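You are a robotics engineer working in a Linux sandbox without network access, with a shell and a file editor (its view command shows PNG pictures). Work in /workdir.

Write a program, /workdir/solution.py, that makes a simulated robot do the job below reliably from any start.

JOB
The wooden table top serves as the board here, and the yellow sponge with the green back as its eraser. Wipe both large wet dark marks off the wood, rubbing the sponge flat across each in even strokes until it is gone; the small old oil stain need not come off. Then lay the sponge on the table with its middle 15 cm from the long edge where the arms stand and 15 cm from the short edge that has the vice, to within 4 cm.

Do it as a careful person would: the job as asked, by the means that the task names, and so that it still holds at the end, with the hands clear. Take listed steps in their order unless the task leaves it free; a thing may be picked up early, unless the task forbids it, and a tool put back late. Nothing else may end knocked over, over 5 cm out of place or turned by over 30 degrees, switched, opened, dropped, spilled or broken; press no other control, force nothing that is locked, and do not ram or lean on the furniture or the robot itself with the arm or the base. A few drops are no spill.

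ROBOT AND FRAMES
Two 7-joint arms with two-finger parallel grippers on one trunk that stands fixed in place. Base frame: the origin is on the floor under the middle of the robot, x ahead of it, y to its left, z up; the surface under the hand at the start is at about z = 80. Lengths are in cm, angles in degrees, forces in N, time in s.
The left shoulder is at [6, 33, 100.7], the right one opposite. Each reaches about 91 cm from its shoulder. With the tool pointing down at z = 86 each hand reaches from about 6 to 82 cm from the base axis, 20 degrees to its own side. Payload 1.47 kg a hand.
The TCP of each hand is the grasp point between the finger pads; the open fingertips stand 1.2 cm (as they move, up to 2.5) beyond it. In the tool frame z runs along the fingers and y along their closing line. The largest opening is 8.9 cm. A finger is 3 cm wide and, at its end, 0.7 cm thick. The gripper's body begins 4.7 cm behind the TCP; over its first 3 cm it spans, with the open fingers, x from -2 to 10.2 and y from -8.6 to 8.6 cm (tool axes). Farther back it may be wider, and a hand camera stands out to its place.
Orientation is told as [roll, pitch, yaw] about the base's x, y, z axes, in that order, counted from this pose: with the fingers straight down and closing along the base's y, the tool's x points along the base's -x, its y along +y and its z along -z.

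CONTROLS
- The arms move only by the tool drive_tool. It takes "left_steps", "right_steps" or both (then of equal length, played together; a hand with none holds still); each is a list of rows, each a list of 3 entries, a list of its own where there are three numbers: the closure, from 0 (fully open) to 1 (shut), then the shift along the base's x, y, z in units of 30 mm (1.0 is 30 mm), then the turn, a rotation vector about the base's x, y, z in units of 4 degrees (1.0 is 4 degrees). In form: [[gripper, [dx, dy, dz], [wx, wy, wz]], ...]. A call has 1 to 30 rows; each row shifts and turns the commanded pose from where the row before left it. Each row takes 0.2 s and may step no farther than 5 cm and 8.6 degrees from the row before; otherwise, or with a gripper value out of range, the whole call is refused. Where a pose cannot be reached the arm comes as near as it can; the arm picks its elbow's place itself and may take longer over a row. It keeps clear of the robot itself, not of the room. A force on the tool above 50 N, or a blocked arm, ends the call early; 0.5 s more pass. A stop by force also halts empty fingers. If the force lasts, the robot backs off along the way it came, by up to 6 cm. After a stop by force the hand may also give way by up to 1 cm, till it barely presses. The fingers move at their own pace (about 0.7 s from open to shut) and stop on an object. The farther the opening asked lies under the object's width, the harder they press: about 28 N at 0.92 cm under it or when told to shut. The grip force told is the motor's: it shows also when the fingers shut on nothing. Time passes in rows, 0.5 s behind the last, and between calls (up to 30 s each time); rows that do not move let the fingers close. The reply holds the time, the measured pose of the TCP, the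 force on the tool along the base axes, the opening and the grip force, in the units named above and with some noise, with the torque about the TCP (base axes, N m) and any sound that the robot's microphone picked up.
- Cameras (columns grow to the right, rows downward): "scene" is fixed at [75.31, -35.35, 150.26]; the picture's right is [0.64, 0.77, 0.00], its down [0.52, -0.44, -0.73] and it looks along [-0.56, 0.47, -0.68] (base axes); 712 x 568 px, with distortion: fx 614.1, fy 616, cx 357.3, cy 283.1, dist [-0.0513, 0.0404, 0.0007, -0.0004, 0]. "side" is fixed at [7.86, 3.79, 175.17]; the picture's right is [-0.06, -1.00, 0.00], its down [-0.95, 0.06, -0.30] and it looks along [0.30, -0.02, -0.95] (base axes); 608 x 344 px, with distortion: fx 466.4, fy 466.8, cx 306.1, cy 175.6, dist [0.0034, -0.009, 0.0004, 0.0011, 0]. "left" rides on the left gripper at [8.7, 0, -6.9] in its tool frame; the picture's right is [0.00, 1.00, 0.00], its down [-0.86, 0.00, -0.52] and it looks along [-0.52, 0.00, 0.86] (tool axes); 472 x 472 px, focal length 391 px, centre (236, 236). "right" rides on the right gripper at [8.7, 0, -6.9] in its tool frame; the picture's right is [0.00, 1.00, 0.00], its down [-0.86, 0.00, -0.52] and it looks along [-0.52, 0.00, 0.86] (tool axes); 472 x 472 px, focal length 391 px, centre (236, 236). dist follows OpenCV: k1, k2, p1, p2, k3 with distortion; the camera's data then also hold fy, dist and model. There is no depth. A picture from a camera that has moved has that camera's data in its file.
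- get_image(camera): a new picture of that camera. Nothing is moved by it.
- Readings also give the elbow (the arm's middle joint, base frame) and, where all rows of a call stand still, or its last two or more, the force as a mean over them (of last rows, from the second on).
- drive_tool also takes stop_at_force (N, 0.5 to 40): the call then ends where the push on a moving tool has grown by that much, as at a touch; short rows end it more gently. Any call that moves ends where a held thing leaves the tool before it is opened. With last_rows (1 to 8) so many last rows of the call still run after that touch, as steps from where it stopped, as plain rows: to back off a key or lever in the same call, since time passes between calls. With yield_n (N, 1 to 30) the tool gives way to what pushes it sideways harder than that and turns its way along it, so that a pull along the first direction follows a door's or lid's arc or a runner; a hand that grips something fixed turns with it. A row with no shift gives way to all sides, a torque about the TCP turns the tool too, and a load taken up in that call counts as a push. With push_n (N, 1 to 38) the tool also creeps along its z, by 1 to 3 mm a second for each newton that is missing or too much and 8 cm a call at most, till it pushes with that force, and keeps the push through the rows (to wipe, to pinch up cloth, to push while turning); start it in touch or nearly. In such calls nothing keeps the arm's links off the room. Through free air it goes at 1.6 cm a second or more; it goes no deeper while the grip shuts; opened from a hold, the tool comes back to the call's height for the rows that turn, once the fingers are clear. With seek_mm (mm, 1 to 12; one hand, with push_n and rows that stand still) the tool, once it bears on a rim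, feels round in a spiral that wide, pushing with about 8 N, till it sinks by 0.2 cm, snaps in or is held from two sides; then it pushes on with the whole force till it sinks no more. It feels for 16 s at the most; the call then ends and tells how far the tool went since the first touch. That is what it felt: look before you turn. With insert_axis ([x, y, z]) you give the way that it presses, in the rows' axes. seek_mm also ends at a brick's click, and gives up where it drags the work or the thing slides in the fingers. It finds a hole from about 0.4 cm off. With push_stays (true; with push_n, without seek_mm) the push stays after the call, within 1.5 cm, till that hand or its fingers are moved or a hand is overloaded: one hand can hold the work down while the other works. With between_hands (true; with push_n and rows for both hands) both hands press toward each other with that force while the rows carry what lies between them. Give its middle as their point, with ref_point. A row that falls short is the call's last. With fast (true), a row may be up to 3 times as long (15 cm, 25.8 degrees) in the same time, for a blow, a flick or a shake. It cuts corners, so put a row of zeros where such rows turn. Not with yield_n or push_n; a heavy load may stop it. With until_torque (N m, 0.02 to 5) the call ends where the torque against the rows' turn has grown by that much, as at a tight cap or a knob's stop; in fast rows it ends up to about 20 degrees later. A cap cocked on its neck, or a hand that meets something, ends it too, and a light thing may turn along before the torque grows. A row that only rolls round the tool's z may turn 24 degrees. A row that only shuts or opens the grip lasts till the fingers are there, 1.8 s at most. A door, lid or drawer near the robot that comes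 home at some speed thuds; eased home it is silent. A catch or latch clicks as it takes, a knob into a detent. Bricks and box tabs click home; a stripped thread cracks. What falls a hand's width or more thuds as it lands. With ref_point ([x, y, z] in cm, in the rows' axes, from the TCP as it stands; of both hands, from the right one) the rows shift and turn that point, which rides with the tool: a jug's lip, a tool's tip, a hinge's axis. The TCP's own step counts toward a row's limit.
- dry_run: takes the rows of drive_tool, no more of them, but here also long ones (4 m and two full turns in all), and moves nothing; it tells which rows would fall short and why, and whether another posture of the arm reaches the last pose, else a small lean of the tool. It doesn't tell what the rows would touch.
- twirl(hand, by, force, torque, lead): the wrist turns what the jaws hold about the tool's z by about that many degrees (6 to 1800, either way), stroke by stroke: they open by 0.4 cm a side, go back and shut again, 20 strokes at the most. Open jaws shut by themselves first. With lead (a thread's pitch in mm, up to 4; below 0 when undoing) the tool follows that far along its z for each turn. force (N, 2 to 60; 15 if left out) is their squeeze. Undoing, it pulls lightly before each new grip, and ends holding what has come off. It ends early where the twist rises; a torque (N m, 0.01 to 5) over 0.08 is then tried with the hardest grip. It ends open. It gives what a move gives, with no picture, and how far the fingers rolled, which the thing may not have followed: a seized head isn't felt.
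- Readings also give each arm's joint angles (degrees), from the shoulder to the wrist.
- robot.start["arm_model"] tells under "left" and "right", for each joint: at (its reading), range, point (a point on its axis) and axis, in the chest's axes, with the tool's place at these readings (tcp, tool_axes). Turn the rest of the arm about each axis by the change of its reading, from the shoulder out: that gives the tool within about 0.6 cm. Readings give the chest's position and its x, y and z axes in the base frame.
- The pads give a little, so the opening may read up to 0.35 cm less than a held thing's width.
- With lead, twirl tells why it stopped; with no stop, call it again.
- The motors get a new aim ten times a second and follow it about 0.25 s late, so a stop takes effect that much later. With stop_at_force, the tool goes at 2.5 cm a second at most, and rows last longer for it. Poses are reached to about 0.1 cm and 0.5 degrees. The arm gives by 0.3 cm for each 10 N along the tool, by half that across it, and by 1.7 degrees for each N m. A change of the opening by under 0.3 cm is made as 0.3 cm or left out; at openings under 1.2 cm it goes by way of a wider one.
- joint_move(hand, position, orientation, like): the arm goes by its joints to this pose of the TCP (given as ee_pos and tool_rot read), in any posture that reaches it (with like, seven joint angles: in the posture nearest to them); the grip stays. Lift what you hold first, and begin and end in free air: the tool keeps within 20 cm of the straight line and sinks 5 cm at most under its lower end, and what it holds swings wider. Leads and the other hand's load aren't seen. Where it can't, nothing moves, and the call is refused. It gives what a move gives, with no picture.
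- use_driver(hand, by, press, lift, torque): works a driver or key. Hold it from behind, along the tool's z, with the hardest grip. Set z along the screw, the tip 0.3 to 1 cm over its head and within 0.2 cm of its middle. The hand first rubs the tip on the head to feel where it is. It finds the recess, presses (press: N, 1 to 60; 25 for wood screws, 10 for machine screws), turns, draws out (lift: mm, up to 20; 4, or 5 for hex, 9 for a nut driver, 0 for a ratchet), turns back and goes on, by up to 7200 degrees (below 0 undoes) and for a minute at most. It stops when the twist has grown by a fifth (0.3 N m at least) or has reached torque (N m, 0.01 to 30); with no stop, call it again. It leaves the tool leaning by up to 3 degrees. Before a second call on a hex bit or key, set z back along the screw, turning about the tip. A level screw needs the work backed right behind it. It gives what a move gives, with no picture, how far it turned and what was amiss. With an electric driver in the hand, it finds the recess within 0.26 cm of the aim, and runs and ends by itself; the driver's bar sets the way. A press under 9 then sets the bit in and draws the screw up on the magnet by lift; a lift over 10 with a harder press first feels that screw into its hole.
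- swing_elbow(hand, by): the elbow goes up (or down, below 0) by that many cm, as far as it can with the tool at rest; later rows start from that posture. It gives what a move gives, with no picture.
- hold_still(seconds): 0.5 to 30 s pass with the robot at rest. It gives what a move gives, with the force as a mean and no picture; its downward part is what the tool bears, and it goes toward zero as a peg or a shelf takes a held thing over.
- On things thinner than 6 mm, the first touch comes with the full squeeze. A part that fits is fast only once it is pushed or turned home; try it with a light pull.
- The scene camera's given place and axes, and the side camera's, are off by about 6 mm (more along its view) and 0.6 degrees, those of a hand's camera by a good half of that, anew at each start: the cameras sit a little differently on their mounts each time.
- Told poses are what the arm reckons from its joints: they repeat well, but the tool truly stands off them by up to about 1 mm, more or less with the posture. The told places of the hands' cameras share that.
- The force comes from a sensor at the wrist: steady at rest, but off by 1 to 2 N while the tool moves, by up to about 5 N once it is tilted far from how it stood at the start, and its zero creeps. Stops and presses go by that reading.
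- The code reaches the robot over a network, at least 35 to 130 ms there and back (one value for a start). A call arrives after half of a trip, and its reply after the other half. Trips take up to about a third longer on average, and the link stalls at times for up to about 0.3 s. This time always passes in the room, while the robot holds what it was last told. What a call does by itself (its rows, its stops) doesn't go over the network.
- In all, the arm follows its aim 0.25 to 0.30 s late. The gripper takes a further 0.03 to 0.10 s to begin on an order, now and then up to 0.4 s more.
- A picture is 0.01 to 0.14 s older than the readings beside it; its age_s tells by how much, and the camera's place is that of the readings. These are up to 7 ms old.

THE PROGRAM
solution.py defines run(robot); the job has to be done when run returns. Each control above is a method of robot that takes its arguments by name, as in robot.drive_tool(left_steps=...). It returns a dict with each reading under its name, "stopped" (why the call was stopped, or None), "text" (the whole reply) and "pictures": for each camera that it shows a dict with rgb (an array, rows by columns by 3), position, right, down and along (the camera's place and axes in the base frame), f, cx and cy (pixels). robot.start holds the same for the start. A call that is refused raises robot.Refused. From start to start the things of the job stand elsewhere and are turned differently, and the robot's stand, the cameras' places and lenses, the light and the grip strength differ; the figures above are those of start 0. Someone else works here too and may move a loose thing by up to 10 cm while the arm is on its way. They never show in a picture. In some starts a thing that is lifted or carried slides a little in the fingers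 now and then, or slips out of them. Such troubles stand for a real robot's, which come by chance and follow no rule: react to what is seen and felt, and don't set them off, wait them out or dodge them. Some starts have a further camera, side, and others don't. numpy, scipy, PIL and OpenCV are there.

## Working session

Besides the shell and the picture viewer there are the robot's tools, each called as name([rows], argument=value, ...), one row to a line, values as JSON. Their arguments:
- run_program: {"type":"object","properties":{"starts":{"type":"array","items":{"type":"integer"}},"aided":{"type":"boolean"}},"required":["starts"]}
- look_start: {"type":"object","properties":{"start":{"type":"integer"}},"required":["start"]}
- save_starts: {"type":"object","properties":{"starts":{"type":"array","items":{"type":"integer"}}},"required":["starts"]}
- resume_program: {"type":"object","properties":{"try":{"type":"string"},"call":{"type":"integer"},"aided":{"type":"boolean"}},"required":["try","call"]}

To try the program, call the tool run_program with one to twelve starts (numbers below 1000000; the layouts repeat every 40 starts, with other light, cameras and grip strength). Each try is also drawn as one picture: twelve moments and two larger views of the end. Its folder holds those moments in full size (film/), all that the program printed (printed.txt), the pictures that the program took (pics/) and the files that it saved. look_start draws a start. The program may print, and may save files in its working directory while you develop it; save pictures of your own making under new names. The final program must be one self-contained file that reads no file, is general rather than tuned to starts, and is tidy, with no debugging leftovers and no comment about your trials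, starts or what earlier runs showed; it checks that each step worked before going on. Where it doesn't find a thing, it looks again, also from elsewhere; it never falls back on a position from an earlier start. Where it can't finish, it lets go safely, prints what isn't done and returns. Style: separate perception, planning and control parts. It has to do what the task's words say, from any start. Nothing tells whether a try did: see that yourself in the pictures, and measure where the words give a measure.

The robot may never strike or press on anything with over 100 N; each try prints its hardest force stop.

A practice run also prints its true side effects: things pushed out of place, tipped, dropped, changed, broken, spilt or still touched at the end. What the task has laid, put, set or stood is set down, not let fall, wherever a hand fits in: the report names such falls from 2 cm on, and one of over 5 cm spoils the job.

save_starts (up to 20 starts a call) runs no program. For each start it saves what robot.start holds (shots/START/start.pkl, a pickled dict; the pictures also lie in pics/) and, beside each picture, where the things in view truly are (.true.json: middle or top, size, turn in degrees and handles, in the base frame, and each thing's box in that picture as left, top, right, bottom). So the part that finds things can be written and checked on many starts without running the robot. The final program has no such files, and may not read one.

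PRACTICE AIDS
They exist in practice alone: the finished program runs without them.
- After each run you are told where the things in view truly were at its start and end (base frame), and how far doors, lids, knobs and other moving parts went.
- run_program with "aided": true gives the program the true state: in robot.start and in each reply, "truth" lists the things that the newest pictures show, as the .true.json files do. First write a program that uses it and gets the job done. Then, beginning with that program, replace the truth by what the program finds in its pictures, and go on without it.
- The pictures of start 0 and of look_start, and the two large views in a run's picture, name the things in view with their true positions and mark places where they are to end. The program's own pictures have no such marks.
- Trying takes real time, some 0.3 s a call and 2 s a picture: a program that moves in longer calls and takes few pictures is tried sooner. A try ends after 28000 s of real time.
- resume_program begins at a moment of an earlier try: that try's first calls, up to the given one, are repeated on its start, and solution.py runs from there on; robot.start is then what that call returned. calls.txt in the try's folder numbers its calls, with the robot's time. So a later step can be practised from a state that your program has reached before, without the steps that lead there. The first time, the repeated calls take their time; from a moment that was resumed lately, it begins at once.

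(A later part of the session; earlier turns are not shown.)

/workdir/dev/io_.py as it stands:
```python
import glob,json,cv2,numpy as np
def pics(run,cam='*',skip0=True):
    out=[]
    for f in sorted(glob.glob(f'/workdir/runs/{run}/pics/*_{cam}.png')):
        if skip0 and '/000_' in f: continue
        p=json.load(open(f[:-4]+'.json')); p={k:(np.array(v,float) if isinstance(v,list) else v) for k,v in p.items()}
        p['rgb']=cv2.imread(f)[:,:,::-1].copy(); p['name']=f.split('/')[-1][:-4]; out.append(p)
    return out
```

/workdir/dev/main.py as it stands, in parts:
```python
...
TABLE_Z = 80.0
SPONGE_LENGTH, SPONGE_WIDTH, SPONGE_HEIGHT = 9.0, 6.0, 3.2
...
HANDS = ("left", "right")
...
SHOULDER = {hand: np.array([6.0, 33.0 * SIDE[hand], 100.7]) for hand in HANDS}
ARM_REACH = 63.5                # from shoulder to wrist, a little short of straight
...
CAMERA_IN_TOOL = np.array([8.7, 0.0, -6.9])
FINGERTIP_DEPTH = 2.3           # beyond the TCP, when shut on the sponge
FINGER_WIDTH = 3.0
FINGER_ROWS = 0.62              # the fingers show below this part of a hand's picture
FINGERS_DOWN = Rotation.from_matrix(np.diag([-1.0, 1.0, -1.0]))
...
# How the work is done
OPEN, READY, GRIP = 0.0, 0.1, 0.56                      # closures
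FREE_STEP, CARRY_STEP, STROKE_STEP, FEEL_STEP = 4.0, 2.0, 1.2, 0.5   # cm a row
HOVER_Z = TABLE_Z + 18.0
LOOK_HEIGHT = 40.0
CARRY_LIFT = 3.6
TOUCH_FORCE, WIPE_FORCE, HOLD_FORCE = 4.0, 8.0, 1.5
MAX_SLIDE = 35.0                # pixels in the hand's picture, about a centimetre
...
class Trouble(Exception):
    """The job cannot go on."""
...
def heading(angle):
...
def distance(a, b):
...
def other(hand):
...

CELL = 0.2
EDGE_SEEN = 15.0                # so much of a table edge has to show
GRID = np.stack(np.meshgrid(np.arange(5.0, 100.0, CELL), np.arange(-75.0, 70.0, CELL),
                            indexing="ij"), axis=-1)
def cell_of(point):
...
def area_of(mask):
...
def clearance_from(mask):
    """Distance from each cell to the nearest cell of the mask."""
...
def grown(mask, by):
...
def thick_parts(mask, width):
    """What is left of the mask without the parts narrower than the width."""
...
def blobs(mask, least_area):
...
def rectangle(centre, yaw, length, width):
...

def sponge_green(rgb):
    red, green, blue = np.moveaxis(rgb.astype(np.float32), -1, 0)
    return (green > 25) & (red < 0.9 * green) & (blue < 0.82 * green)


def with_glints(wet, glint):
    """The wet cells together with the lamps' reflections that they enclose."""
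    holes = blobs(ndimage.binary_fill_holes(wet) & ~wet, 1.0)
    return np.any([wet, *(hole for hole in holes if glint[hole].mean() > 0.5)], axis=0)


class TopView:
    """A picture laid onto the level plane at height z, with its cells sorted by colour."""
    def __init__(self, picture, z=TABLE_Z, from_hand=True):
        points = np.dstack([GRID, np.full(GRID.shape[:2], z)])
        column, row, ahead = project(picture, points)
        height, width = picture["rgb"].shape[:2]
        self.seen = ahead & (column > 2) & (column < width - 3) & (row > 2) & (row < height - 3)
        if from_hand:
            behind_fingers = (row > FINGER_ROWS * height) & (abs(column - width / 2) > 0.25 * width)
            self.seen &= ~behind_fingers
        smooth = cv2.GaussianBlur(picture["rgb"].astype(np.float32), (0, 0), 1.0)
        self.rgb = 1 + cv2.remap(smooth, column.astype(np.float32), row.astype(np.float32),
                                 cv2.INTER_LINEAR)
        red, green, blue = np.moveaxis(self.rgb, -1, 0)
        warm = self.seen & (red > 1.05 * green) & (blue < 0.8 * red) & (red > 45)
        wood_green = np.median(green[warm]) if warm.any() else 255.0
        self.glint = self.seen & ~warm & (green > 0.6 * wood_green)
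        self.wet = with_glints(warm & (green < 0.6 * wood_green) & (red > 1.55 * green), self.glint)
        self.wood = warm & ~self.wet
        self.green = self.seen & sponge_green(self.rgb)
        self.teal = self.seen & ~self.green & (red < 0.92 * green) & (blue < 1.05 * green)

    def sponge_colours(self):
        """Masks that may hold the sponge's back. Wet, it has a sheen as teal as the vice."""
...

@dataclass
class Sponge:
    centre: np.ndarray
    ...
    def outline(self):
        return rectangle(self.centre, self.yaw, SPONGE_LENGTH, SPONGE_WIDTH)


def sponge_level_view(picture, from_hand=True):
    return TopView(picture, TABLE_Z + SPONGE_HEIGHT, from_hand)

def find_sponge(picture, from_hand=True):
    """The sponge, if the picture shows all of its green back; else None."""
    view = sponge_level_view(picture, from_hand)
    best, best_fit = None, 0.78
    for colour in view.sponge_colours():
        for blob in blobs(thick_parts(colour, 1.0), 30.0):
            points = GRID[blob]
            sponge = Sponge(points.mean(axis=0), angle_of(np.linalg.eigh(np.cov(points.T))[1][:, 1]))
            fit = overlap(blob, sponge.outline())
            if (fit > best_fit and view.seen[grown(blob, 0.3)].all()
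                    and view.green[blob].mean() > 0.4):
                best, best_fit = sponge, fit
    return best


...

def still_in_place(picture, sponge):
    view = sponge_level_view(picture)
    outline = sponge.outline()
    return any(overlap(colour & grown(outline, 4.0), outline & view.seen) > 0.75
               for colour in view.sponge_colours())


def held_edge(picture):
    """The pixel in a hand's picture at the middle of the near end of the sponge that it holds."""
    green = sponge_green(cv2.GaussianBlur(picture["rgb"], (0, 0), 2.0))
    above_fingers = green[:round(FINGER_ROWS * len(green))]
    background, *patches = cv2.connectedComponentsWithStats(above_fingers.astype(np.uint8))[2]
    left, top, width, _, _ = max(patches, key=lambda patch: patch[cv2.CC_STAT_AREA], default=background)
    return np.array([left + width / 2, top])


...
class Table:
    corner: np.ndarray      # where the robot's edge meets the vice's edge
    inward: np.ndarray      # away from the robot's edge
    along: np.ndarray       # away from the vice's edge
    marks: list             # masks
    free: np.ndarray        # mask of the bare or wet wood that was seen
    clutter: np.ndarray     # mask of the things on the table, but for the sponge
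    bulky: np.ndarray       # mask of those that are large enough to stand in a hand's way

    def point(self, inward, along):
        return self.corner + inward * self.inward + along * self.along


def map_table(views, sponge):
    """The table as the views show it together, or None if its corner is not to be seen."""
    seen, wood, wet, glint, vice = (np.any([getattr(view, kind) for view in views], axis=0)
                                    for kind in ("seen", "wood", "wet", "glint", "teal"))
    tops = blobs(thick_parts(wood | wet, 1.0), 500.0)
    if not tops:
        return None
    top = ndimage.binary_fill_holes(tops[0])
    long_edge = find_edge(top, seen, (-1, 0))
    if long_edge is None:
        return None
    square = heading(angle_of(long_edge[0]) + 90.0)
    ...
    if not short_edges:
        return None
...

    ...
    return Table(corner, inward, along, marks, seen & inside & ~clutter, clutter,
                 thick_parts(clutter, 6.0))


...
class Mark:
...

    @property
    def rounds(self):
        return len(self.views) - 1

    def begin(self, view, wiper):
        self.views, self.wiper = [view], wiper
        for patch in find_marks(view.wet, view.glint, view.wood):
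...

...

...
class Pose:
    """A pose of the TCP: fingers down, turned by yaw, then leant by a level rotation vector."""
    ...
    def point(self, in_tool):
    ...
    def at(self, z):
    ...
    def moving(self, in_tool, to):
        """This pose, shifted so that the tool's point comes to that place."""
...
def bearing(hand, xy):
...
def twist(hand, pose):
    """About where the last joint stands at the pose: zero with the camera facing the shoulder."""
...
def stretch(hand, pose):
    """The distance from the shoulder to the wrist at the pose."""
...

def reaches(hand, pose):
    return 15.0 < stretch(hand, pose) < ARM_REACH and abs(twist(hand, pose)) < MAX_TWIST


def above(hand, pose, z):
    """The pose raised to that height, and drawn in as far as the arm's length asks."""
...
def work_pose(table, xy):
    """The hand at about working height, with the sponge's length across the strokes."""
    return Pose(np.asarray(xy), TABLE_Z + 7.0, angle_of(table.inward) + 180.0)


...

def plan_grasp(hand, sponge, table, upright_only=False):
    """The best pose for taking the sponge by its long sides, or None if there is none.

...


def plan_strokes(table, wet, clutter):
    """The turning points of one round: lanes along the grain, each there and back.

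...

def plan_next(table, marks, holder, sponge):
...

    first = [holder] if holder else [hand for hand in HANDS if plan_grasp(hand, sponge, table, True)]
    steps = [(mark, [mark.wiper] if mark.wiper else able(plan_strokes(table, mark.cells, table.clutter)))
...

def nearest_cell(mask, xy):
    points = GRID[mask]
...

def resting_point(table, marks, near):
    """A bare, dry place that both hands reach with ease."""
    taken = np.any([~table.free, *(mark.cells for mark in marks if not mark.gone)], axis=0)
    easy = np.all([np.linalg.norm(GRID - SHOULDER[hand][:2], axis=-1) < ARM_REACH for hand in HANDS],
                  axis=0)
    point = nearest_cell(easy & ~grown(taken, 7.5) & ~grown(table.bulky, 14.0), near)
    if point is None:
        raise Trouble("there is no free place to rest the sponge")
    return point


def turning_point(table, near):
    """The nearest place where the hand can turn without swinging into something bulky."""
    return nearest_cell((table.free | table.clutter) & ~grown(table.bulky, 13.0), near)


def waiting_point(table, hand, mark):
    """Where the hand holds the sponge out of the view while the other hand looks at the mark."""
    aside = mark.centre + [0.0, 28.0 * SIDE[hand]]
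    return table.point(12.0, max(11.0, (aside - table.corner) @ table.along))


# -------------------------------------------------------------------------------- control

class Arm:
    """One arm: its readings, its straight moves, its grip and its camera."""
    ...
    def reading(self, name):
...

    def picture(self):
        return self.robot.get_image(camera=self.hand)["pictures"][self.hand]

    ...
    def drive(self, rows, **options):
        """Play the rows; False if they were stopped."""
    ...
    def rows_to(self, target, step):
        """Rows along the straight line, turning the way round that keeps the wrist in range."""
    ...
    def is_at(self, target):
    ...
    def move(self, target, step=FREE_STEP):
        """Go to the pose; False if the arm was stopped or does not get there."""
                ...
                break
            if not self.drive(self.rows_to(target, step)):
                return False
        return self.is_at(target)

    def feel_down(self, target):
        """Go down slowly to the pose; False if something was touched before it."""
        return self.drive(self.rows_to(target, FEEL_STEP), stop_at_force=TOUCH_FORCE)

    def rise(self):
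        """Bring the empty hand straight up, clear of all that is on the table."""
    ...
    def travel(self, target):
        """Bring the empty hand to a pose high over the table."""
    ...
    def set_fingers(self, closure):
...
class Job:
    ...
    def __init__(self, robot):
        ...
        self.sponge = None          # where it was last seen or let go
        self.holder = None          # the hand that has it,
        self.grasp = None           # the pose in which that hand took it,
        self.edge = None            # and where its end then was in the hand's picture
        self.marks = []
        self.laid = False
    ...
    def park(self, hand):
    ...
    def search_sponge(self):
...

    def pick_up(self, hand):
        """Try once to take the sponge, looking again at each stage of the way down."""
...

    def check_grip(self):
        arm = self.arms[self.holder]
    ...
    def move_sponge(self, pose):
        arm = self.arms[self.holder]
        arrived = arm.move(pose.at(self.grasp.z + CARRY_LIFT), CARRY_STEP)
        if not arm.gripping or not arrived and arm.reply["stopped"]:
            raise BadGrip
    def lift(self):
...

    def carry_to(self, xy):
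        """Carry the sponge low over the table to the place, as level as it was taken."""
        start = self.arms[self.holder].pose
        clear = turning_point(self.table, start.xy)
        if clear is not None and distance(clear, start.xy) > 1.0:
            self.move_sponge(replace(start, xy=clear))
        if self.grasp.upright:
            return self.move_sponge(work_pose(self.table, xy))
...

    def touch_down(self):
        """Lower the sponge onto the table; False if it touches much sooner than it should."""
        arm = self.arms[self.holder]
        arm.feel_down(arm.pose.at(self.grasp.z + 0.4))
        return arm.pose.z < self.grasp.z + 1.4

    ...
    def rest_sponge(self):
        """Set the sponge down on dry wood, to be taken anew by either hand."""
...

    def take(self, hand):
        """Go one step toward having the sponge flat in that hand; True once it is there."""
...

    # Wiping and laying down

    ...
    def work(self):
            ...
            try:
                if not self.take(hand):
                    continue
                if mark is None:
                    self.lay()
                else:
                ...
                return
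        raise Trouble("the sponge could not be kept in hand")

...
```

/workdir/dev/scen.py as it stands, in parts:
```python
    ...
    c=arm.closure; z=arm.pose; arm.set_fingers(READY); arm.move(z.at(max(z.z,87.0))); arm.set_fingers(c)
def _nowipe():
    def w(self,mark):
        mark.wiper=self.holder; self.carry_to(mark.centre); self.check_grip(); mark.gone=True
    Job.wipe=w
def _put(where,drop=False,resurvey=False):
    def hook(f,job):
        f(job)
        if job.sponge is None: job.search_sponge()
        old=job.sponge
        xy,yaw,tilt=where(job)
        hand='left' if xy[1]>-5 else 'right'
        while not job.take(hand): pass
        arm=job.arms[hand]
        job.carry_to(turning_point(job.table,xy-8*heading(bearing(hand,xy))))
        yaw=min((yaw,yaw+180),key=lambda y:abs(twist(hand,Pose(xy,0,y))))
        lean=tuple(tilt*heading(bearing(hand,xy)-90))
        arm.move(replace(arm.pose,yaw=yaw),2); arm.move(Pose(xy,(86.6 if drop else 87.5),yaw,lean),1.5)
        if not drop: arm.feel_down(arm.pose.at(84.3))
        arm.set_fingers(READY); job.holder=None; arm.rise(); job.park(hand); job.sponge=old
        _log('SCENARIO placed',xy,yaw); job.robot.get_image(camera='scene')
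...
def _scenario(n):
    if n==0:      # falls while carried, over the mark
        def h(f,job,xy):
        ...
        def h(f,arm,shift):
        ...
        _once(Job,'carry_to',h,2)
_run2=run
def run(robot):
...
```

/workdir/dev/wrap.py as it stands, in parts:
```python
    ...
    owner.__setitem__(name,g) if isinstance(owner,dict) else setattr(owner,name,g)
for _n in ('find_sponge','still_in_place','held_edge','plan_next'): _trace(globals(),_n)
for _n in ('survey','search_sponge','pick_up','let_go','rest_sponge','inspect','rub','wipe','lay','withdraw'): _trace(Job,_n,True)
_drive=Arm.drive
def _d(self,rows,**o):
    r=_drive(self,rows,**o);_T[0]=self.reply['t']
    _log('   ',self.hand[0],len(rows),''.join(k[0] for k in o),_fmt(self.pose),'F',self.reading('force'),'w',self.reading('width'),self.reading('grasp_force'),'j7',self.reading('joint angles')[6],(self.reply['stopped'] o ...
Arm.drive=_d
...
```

View /workdir/dev/s.png

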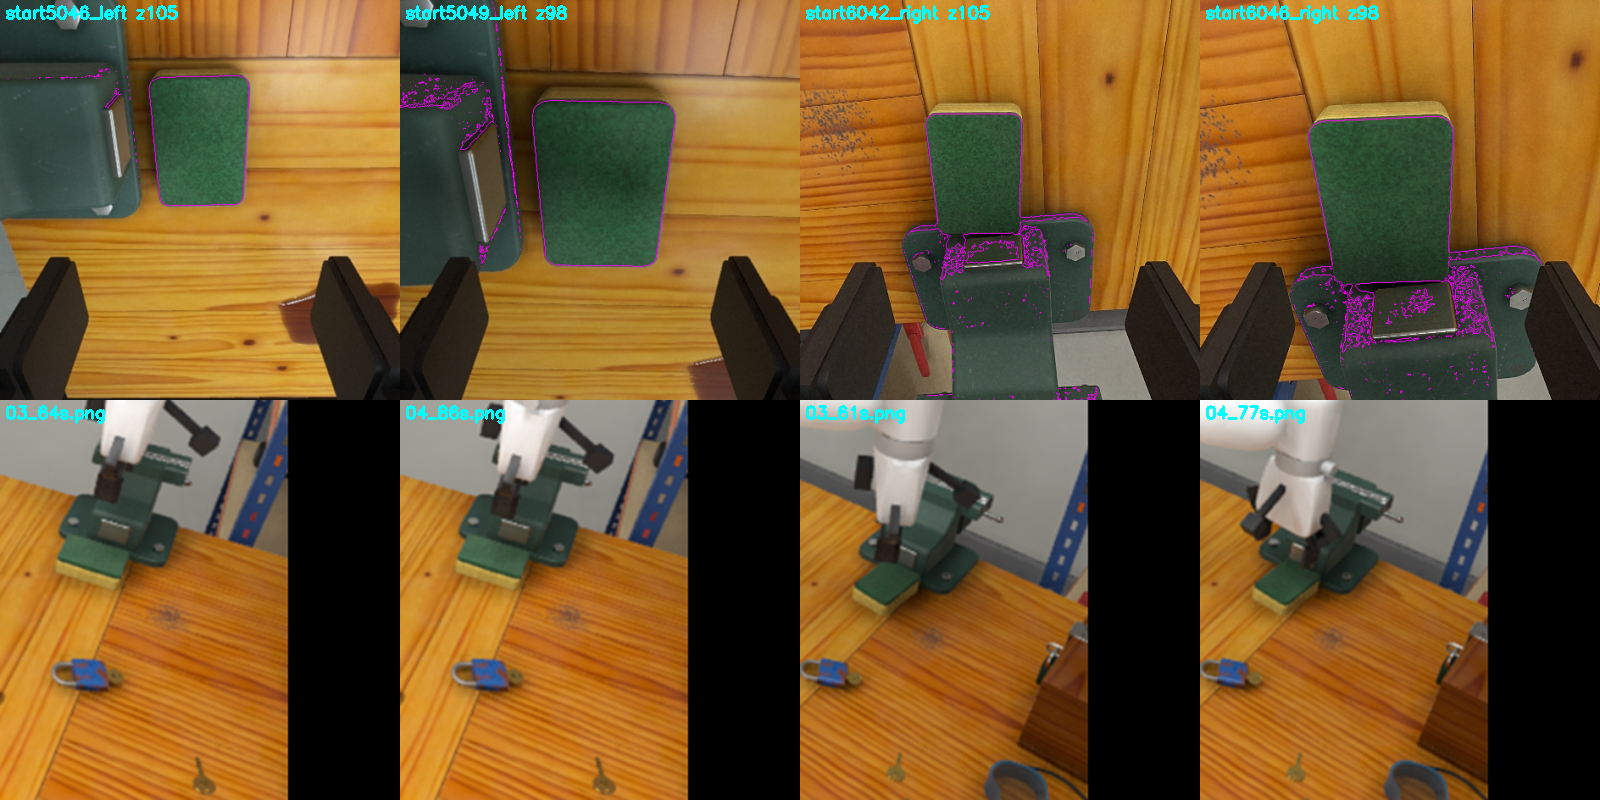

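```bash
cd /workdir && for n in 9 10 14; do echo "== $n"; sed -n '/SCENARIO \(placed\|hook pick\)/,$p' runs/007_start$n/log.txt | grep -E " s P|> |!|held|False|None$" | cut -c1-75 | awk '{$1=$1};1' | head -14 | tr '\n' '|'; echo; done
cd dev && cp main.py main_v2.py && python - <<'EOF'
s=open('main.py').read()
def rep(a,b,n=1):
    global s
    assert s.count(a)==n,(s.count(a),a)
    s=s.replace(a,b)
def between(a,b,new):
    global s
    i=s.index(a); j=s.index(b,i); s=s[:i]+new+s[j:]
# colours
between("def sponge_green(rgb)","def with_glints",'''def greenish(rgb, most_blue):
    """The sponge's back has less blue in its green than the vice, unless it shines with wet."""
    red, green, blue = np.moveaxis(rgb.astype(np.float32), -1, 0)
    return (green > 25) & (red < 0.9 * green) & (blue < most_blue * green)


''')
between("        self.green = self.seen & sponge_green","@dataclass\nclass Sponge",'''        self.green = self.seen & greenish(self.rgb, GREEN)
        self.teal = self.seen & greenish(self.rgb, TEAL) & ~self.green


''')
rep("CELL = 0.2\n","CELL = 0.2\nPURE_GREEN, GREEN, TEAL = 0.7, 0.82, 1.05       # blue, as a part of green\n")
rep('''    for colour in view.sponge_colours():
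        for blob in blobs(thick_parts(colour, 1.0), 30.0):
''','''    for most_blue in (PURE_GREEN, GREEN, TEAL):
        for blob in blobs(thick_parts(view.seen & greenish(view.rgb, most_blue), 1.0), 30.0):
''')
between("def still_in_place","def held_edge",'''def still_in_place(picture, sponge):
    view = sponge_level_view(picture)
    outline = sponge.outline() & view.seen
    return area_of((view.green | view.teal) & outline) > 0.86 * area_of(outline)


''')
rep('''green = sponge_green(cv2.GaussianBlur(picture["rgb"], (0, 0), 2.0))''','''green = greenish(cv2.GaussianBlur(picture["rgb"], (0, 0), 2.0), GREEN)''')
rep('''        return rectangle(self.centre, self.yaw, SPONGE_LENGTH, SPONGE_WIDTH)
''','''        return rectangle(self.centre, self.yaw, SPONGE_LENGTH, SPONGE_WIDTH)

    def shifted(self, by):
        return Sponge(self.centre + by, self.yaw)
''')
rep('''    bulky: np.ndarray       # mask of those that are large enough to stand in a hand's way
''','''    room: np.ndarray        # distance to those that are large enough to stand in a hand's way
''')
rep("thick_parts(clutter, 6.0))","clearance_from(thick_parts(clutter, 6.0)))")
rep('''    @property
    def upright(self):
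        return math.hypot(*self.lean) < 3.0

''','')
between("def plan_grasp","def plan_strokes",'''def plan_grasp(hand, sponge, table, margin=0.0):
    """The pose for taking the sponge by its long sides, or None if reach or room is lacking."""
    under_fingers = rectangle(sponge.centre, sponge.yaw, FINGER_WIDTH + 1.0 + 2 * margin,
                              SPONGE_WIDTH + 4.5 + 2 * margin)
    if area_of(table.clutter & under_fingers) > 0.3:
        return None

    def awkwardness(pose):
        camera_room = table.room[cell_of(pose.point(CAMERA_IN_TOOL)[:2])]
        return abs(twist(hand, pose)) + 60.0 * max(0.0, 5.0 - camera_room)

    poses = [Pose(sponge.centre, GRASP_Z, sponge.yaw + turn) for turn in (0.0, 180.0)]
    return min((pose for pose in poses if reaches(hand, pose, margin)), key=awkwardness, default=None)


def plan_touch(sponge):
    """The hand and the pose that set the fingertips on the sponge's back, leaning only to reach."""
    hand = min(HANDS, key=lambda hand: distance(sponge.centre, SHOULDER[hand][:2]))
    outward = bearing(hand, sponge.centre)
    for tilt in range(0, 41, 5):
        pose = Pose(sponge.centre, 0.0, outward + 180.0, tuple(tilt * heading(outward - 90.0)))
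        pose = pose.moving([0.0, 0.0, FINGERTIP_DEPTH], [*sponge.centre, TABLE_Z + SPONGE_HEIGHT])
        if reaches(hand, pose.at(pose.z + 3.0)):
            return hand, pose
    raise Trouble("the sponge is out of reach")


def plan_drag(sponge, table):
    """The shortest straight shift over free wood after which the sponge is easy to take."""
    touching = area_of(table.clutter & sponge.outline())
    ways = [heading(angle) for angle in range(0, 360, 20)]
    for length in np.arange(1.5, 25.0, 1.5):
        ways = [way for way in ways
                if area_of(table.clutter & sponge.shifted(length * way).outline()) < touching + 0.5]
        for way in ways:
            there = sponge.shifted(length * way)
            if (length >= 3.0 and table.free[cell_of(there.centre)]
                    and any(plan_grasp(hand, there, table, margin=2.0) for hand in HANDS)):
                return length * way
    raise Trouble("there is no free way to draw the sponge to where it can be taken")


''')
rep('''def reaches(hand, pose):
    return 15.0 < stretch(hand, pose) < ARM_REACH and''','''def reaches(hand, pose, margin=0.0):
    return 15.0 < stretch(hand, pose) < ARM_REACH - margin and''')
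rep("plan_grasp(hand, sponge, table, True)","plan_grasp(hand, sponge, table)")
between("def nearest_cell","def waiting_point",'''def resting_point(table, marks, near):
    """The nearest bare, dry place that both hands reach with ease."""
    taken = np.any([~table.free, *(mark.cells for mark in marks if not mark.gone)], axis=0)
    easy = np.all([np.linalg.norm(GRID - SHOULDER[hand][:2], axis=-1) < ARM_REACH for hand in HANDS],
                  axis=0)
    points = GRID[easy & ~grown(taken, 8.0) & (table.room > TURNING_ROOM)]
    if len(points) == 0:
        raise Trouble("there is no free place to rest the sponge")
    return points[np.argmin(np.linalg.norm(points - near, axis=1))]


def turning_point(table, start, end):
    """The first place on the way where the hand has room to turn and a clear run to the end."""
    def is_clear(a, b):
        room = [table.room[cell_of(point)] for point in np.linspace(a, b, 30)]
        return min(room) > min(room[0], room[-1], PASSING_ROOM) - 0.5

    coarse = np.s_[::10, ::10]
    points = [start] if table.room[cell_of(start)] > TURNING_ROOM else []
    points += sorted(GRID[coarse][table.room[coarse] > TURNING_ROOM],
                     key=lambda point: 2 * distance(start, point) + distance(point, end))
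    return next((point for point in points if is_clear(start, point) and is_clear(point, end)), start)


''')
rep("OPEN, READY, GRIP = 0.0, 0.1, 0.56                      # closures","OPEN, READY, GRIP, NARROW = 0.0, 0.1, 0.56, 0.78        # closures")
rep("CARRY_LIFT = 3.6\n","GRASP_Z = TABLE_Z + 1.1 + FINGERTIP_DEPTH\nCARRY_Z = GRASP_Z + 3.6\nTURNING_ROOM, PASSING_ROOM = 13.0, 7.0                  # between the TCP and bulky things\n")
rep("TOUCH_FORCE, WIPE_FORCE, HOLD_FORCE = 4.0, 8.0, 1.5","HOLD_FORCE, TOUCH_FORCE, DRAG_FORCE, WIPE_FORCE, BLOCK_FORCE = 1.5, 4.0, 6.0, 8.0, 10.0")
rep('''    """The hand at about working height, with the sponge's length across the strokes."""
    return Pose(np.asarray(xy), TABLE_Z + 7.0,''','''    """The hand carrying the sponge over the place, with the sponge's length across the strokes."""
    return Pose(np.asarray(xy), CARRY_Z,''')
rep('''            if not self.drive(self.rows_to(target, step)):
                return False
        return self.is_at(target)
''','''            if not self.drive(self.rows_to(target, step)) or self.blocked:
                return False
        return self.is_at(target)
''')
rep('''    def picture(self):
''','''    @property
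    def blocked(self):
        return np.linalg.norm(self.reading("force")) > BLOCK_FORCE

    def picture(self):
''')
rep('''    def feel_down(self, target):
        """Go down slowly to the pose; False if something was touched before it."""
        return self.drive(self.rows_to(target, FEEL_STEP), stop_at_force=TOUCH_FORCE)
''','''    def feel_down(self, target, force=TOUCH_FORCE):
        """Go down slowly to the pose; False if something was touched before it."""
        return self.drive(self.rows_to(target, FEEL_STEP), stop_at_force=force)
''')
rep('''        self.holder = None          # the hand that has it,
        self.grasp = None           # the pose in which that hand took it,
        self.edge = None            # and where its end then was in the hand's picture
''','''        self.holder = None          # the hand that has it
        self.edge = None            # where its end was in that hand's picture when it was taken
''')
between("    def pick_up(self, hand):","    def check_grip",'''    def drag_clear(self):
        """Draw the sponge by its back to where it can be taken, unless it has just been moved."""
        expected = self.sponge.centre
        self.search_sponge()
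        if distance(self.sponge.centre, expected) > 1.5:
            return
        shift = plan_drag(self.sponge, self.table)
        hand, touch = plan_touch(self.sponge)
        arm = self.arms[hand]
        self.park(other(hand))
        arm.closure = NARROW
        arm.travel(above(hand, touch, HOVER_Z))
        arrived = (arm.move(above(hand, touch, TABLE_Z + 12.0), CARRY_STEP)
                   and arm.feel_down(touch.at(touch.z + 1.0)))
        if arrived and not arm.feel_down(touch.at(touch.z - 2.0), DRAG_FORCE):
            pose = arm.pose
            arm.move(replace(pose, xy=pose.xy + shift), FEEL_STEP)
            self.sponge = self.sponge.shifted(shift)
        arm.rise()

    def pick_up(self, hand):
        """Try once to take the sponge, looking again at each stage of the way down."""
        arm = self.arms[hand]
        self.park(other(hand))
        arm.closure = READY
        arm.travel(above(hand, plan_grasp(hand, self.sponge, self.table), HOVER_Z))
        sponge = find_sponge(arm.picture())
        if sponge is None:
            return self.search_sponge()
        moved = distance(sponge.centre, self.sponge.centre) > 2.5
        self.sponge = sponge
        grasp = plan_grasp(hand, sponge, self.table)
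        if moved or grasp is None:
            return
        if not (arm.move(above(hand, grasp, HOVER_Z - 3.0))
                and arm.move(above(hand, grasp, TABLE_Z + 11.0), CARRY_STEP)
                and still_in_place(arm.picture(), sponge)):
            return arm.rise()
        if not arm.feel_down(grasp):
            arm.rise()
            return self.drag_clear()
        if not still_in_place(arm.picture(), sponge):
            return arm.rise()
        arm.set_fingers(GRIP)
        self.holder, self.edge = hand, held_edge(arm.picture())
        self.lift()

''')
rep("pose.at(self.grasp.z + CARRY_LIFT)","pose.at(CARRY_Z)")
rep('''        if not arm.gripping or not arrived and arm.reply["stopped"]:''','''        if not arm.gripping or not arrived and (arm.reply["stopped"] or arm.blocked):''')
between("    def carry_to(self, xy):","    def touch_down",'''    def carry_to(self, xy):
        """Carry the sponge low and level over the table to the place."""
        start = self.arms[self.holder].pose
        self.move_sponge(replace(start, xy=turning_point(self.table, start.xy, xy)))
        self.move_sponge(work_pose(self.table, xy))

''')
rep("self.grasp.z + 0.4","GRASP_Z + 0.4"); rep("self.grasp.z + 1.4","GRASP_Z + 1.4")
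between("    def take(self, hand):","    # Wiping and laying down",'''    def bring_into(self, hand):
        """Go one step toward having the sponge in that hand."""
        if self.holder:
            return self.rest_sponge()
        for picker in (hand, other(hand)):
            if plan_grasp(picker, self.sponge, self.table):
                return self.pick_up(picker)
        self.drag_clear()

''')
rep('''                if not self.take(hand):
                    continue
                if mark is None:
''','''                if self.holder != hand:
                    self.bring_into(hand)
                elif mark is None:
''')
rep('raise Trouble("the sponge could not be kept in hand")','raise Trouble("the sponge could not be taken and kept in hand")')
open('main.py','w').write(s)

w=open('wrap.py').read()
w=w.replace("'held_edge','plan_next')","'held_edge','plan_next','plan_drag')").replace("'pick_up','let_go'","'pick_up','drag_clear','let_go'")
w=w.replace("(self.reply['stopped'] or '')[:150]","(self.reply['stopped'] or '')[:90]")
open('wrap.py','w').write(w)
c=open('scen.py').read()
c=c.replace("while not job.take(hand): pass","while job.holder!=hand: job.bring_into(hand)")
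c=c.replace("job.carry_to(turning_point(job.table,xy-8*heading(bearing(hand,xy))))","job.carry_to(job.table.point(34,28))")
c=c.replace("arm.move(replace(arm.pose,yaw=yaw),2); arm.move(Pose(xy,(86.6 if drop else 87.5),yaw,lean),1.5)",
 "arm.move(replace(arm.pose,yaw=yaw),2); arm.move(Pose(np.array([min(xy[0],72),arm.pose.xy[1]]),87,yaw,lean),2); arm.move(Pose(xy,(86.6 if drop else 87.5),yaw,lean),1.5)")
c=c.replace("arm.set_fingers(READY); job.holder=None","arm.set_fingers(.25); job.holder=None")
i=c.index("    if n==0:"); j=c.index("_run2=run")
c=c[:i]+'''    _nowipe()
    if n==9: _put(lambda j:(np.array([83.,17.]),-12,20))
    if n==8: _put(lambda j:(np.array([79.,3.]),70,16))
    if n==5: _put(lambda j:(j.table.point(38,17.6),0,0))
    if n==6: _put(lambda j:(j.table.point(38,18.3),90,0))
    if n==10: _put(lambda j:(j.table.point(41,32.3),0,0),drop=True)
    if n==2: _put(lambda j:(j.table.point(51,15),0,0))
    if n==19:     # blocked descent that the map does not foresee
        def where(j):
            j.table.clutter=j.table.clutter&(j.table.room>0)|(j.table.room==0)&((GRID-j.table.corner)@j.table.along<11.5)
            return j.table.point(38,17.6),0,0
        _put(where)
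    if n==16: _put(lambda j:(j.table.point(50,42.5),90,8),drop=True)
'''+c[j:]
open('scen.py','w').write(c)
EOF
cat > off.py <<'EOF'
import numpy as np, time, main as M
from io_ import pics
for run in ('007_start5','007_start6','007_start9','007_start8','007_start10'):
    P=[p for p in pics(run) if 'dist' not in p]; sp=None
    for p in P[:5]: sp=M.find_sponge(p) or sp
    tb=M.map_table([M.TopView(p) for p in P[:5]],sp)
    s=[x for x in (M.find_sponge(p) for p in P[9:12] if p['position'][2]>100) if x][-1]
    t=time.time(); g=[bool(M.plan_grasp(h,s,tb)) for h in M.HANDS]; d=M.plan_drag(s,tb); h,p=M.plan_touch(s)
    print(run,s.centre.round(1),round(s.yaw),g,d.round(1),h,np.round(p.position,1),np.round(p.lean),M.turning_point(tb,s.centre,tb.point(12,11)).round(1),'%.1fs'%(time.time()-t),[M.still_in_place(p,s) for p in P[11:13] if p['position'][2]<100])
EOF
python off.py; grep -n "bulky\|self.grasp\|upright\|sponge_green" main.py; cat main.py wrap.py scen.py > ../solution.py
```

```text
== 9
51.7 > pick_up left|56.2 = find_sponge None|56.2 > search_sponge|58.4 > pick_up left|67.6 l 16 s P(81.8,17.5,83.3 y169 l21) F [-0.7, 0.0, 0.1] w 8.0 0.0 j|69.0 = held_edge [224.5 158. ]|70.0 > rest_sponge|73.6 > let_go|75.5 l 7 s P(58.8,2.2,83.9 y150 l21) F [-0.5, 0.3, 3.1] w 4.12 7.9 j7|78.1 > pick_up right|94.7 r 16 s P(60.0,1.2,83.6 y150 l0) F [-0.1, 0.2, 0.0] w 8.0 0.1 j7|95.9 = held_edge [246. 205.]|100.1 = held_edge [244.5 192. ]|103.4 = held_edge [241.5 193. ]|
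== 10
50.5 > pick_up left|55.6 > pick_up left|64.8 l 14 s P(65.0,5.5,84.2 y179 l0) F [-0.3, -0.1, 0.1] w 8.03 0.0 j|66.3 = held_edge [233.5 186. ]|70.7 = held_edge [233. 176.]|70.7 > rest_sponge|70.7 > let_go|73.3 l 7 s P(40.5,5.2,84.9 y180 l0) F [-0.5, 1.0, 3.4] w 4.08 5.8 j7|76.0 > pick_up right|92.4 r 16 s P(40.2,5.0,83.3 y178 l0) F [0.1, 0.0, -0.3] w 8.0 0.1 j7|94.0 = held_edge [243.5 208. ]|98.4 = held_edge [242.5 193. ]|98.4 > lay|103.6 = held_edge [241.5 194. ]|
== 14
25.8 > pick_up right|39.5 r 16 s P(49.7,-12.1,83.4 y-170 l0) F [-0.1, -0.1, -0.3] w 7.99 0|40.7 = held_edge [229. 74.]|44.3 = held_edge [228.5 64. ]|47.5 = held_edge [228.5 64. ]|47.5 > lay|52.7 = held_edge [228. 64.]|52.7 > let_go|55.0 r 7 s P(38.3,23.3,84.1 y-179 l0) F [-0.1, -0.7, 2.1] w 4.15 6.8|57.7 > search_sponge|66.8 > pick_up left|75.2 l 16 s P(40.7,23.3,83.5 y-179 l0) F [0.2, -0.2, 0.3] w 7.99 0.1|76.5 = held_edge [228. 193.]|78.4 > lay|
007_start5 [65.7 20.2] -178 [True, False] [-1.5 -2.6] left [65.7 20.2 85.5] [-0. -0.] [57. 13.] 0.3s [np.True_]
007_start6 [57.4 14.8] 85 [True, True] [3. 0.] left [57.4 14.8 85.5] [-0. -0.] [53.  7.] 0.2s [np.True_]
007_start9 [82.7 17.4] 169 [False, False] [-9.9  3.6] left [82.  17.5 85.4] [ -4. -20.] [81. 15.] 1.9s []
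007_start8 [74.2  5. ] 72 [False, False] [-4.6  3.9] left [73.8  5.2 85.5] [-4. -9.] [74.2  5. ] 0.9s [np.True_, np.True_]
007_start10 [65.1  5.6] 179 [False, False] [0.5 3. ] left [65.1  5.6 85.5] [-0. -0.] [65.1  5.6] 0.3s [np.True_, np.False_]
44:TURNING_ROOM, PASSING_ROOM = 13.0, 7.0                  # between the TCP and bulky things
```

```bash
cd /workdir/dev && python - <<'EOF'
s=open('main.py').read()
a='''    under_fingers = rectangle(sponge.centre, sponge.yaw, FINGER_WIDTH + 1.0 + 2 * margin,
                              SPONGE_WIDTH + 4.5 + 2 * margin)
    if area_of(table.clutter & under_fingers) > 0.3:
        return None
'''
b='''    for span, things in ((FINGERTIP_SPAN, table.clutter), (KNUCKLE_SPAN, table.room == 0)):
        below = rectangle(sponge.centre, sponge.yaw, FINGER_WIDTH + 2 * margin, span + 2 * margin)
        if area_of(things & below) > 0.3:
            return None
'''
assert a in s; s=s.replace(a,b)
a="FINGER_WIDTH = 3.0\n"; b="FINGER_WIDTH, FINGERTIP_SPAN, KNUCKLE_SPAN = 4.0, 10.5, 14.0    # when open, with some play\n"
assert a in s; s=s.replace(a,b)
open('main.py','w').write(s)
EOF
python off.py; python - <<'EOF'
import glob, numpy as np, main as M
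from io_ import pics
r=[]
for d in sorted(glob.glob('/workdir/runs/00[456]_*')):
    run=d.split('/')[-1]; P=[p for p in pics(run) if 'dist' not in p]; sp=None
    for p in P[:5]: sp=M.find_sponge(p) or sp
    if sp is None: r.append(run[9:]+':-'); continue
    tb=M.map_table([M.TopView(p) for p in P[:5]],sp)
    r.append(run[9:]+':'+''.join(h[0] for h in M.HANDS if M.plan_grasp(h,sp,tb)))
print(*r)
EOF
cat main.py wrap.py scen.py > ../solution.py
```

```text
007_start5 [65.7 20.2] -178 [False, False] [-2.3 -3.9] left [65.7 20.2 85.5] [-0. -0.] [57. 13.] 0.6s [np.True_]
007_start6 [57.4 14.8] 85 [True, True] [3. 0.] left [57.4 14.8 85.5] [-0. -0.] [53.  7.] 0.2s [np.True_]
007_start9 [82.7 17.4] 169 [False, False] [-9.9  3.6] left [82.  17.5 85.4] [ -4. -20.] [81. 15.] 2.0s []
007_start8 [74.2  5. ] 72 [False, False] [-4.6  3.9] left [73.8  5.2 85.5] [-4. -9.] [74.2  5. ] 1.0s [np.True_, np.True_]
007_start10 [65.1  5.6] 179 [False, False] [0.5 3. ] left [65.1  5.6 85.5] [-0. -0.] [65.1  5.6] 0.2s [np.True_, np.False_]
40:lr 41:r 42:lr 43:- 44:l 45:l 46:lr 47:r 48:l 49:l 51:lr 57:lr 0:lr 1:r 8:l 10:l 11:lr 12:lr 13:lr 14:lr 2:lr 3:lr 4:l 5:l 6:lr 7:r 9:l
```

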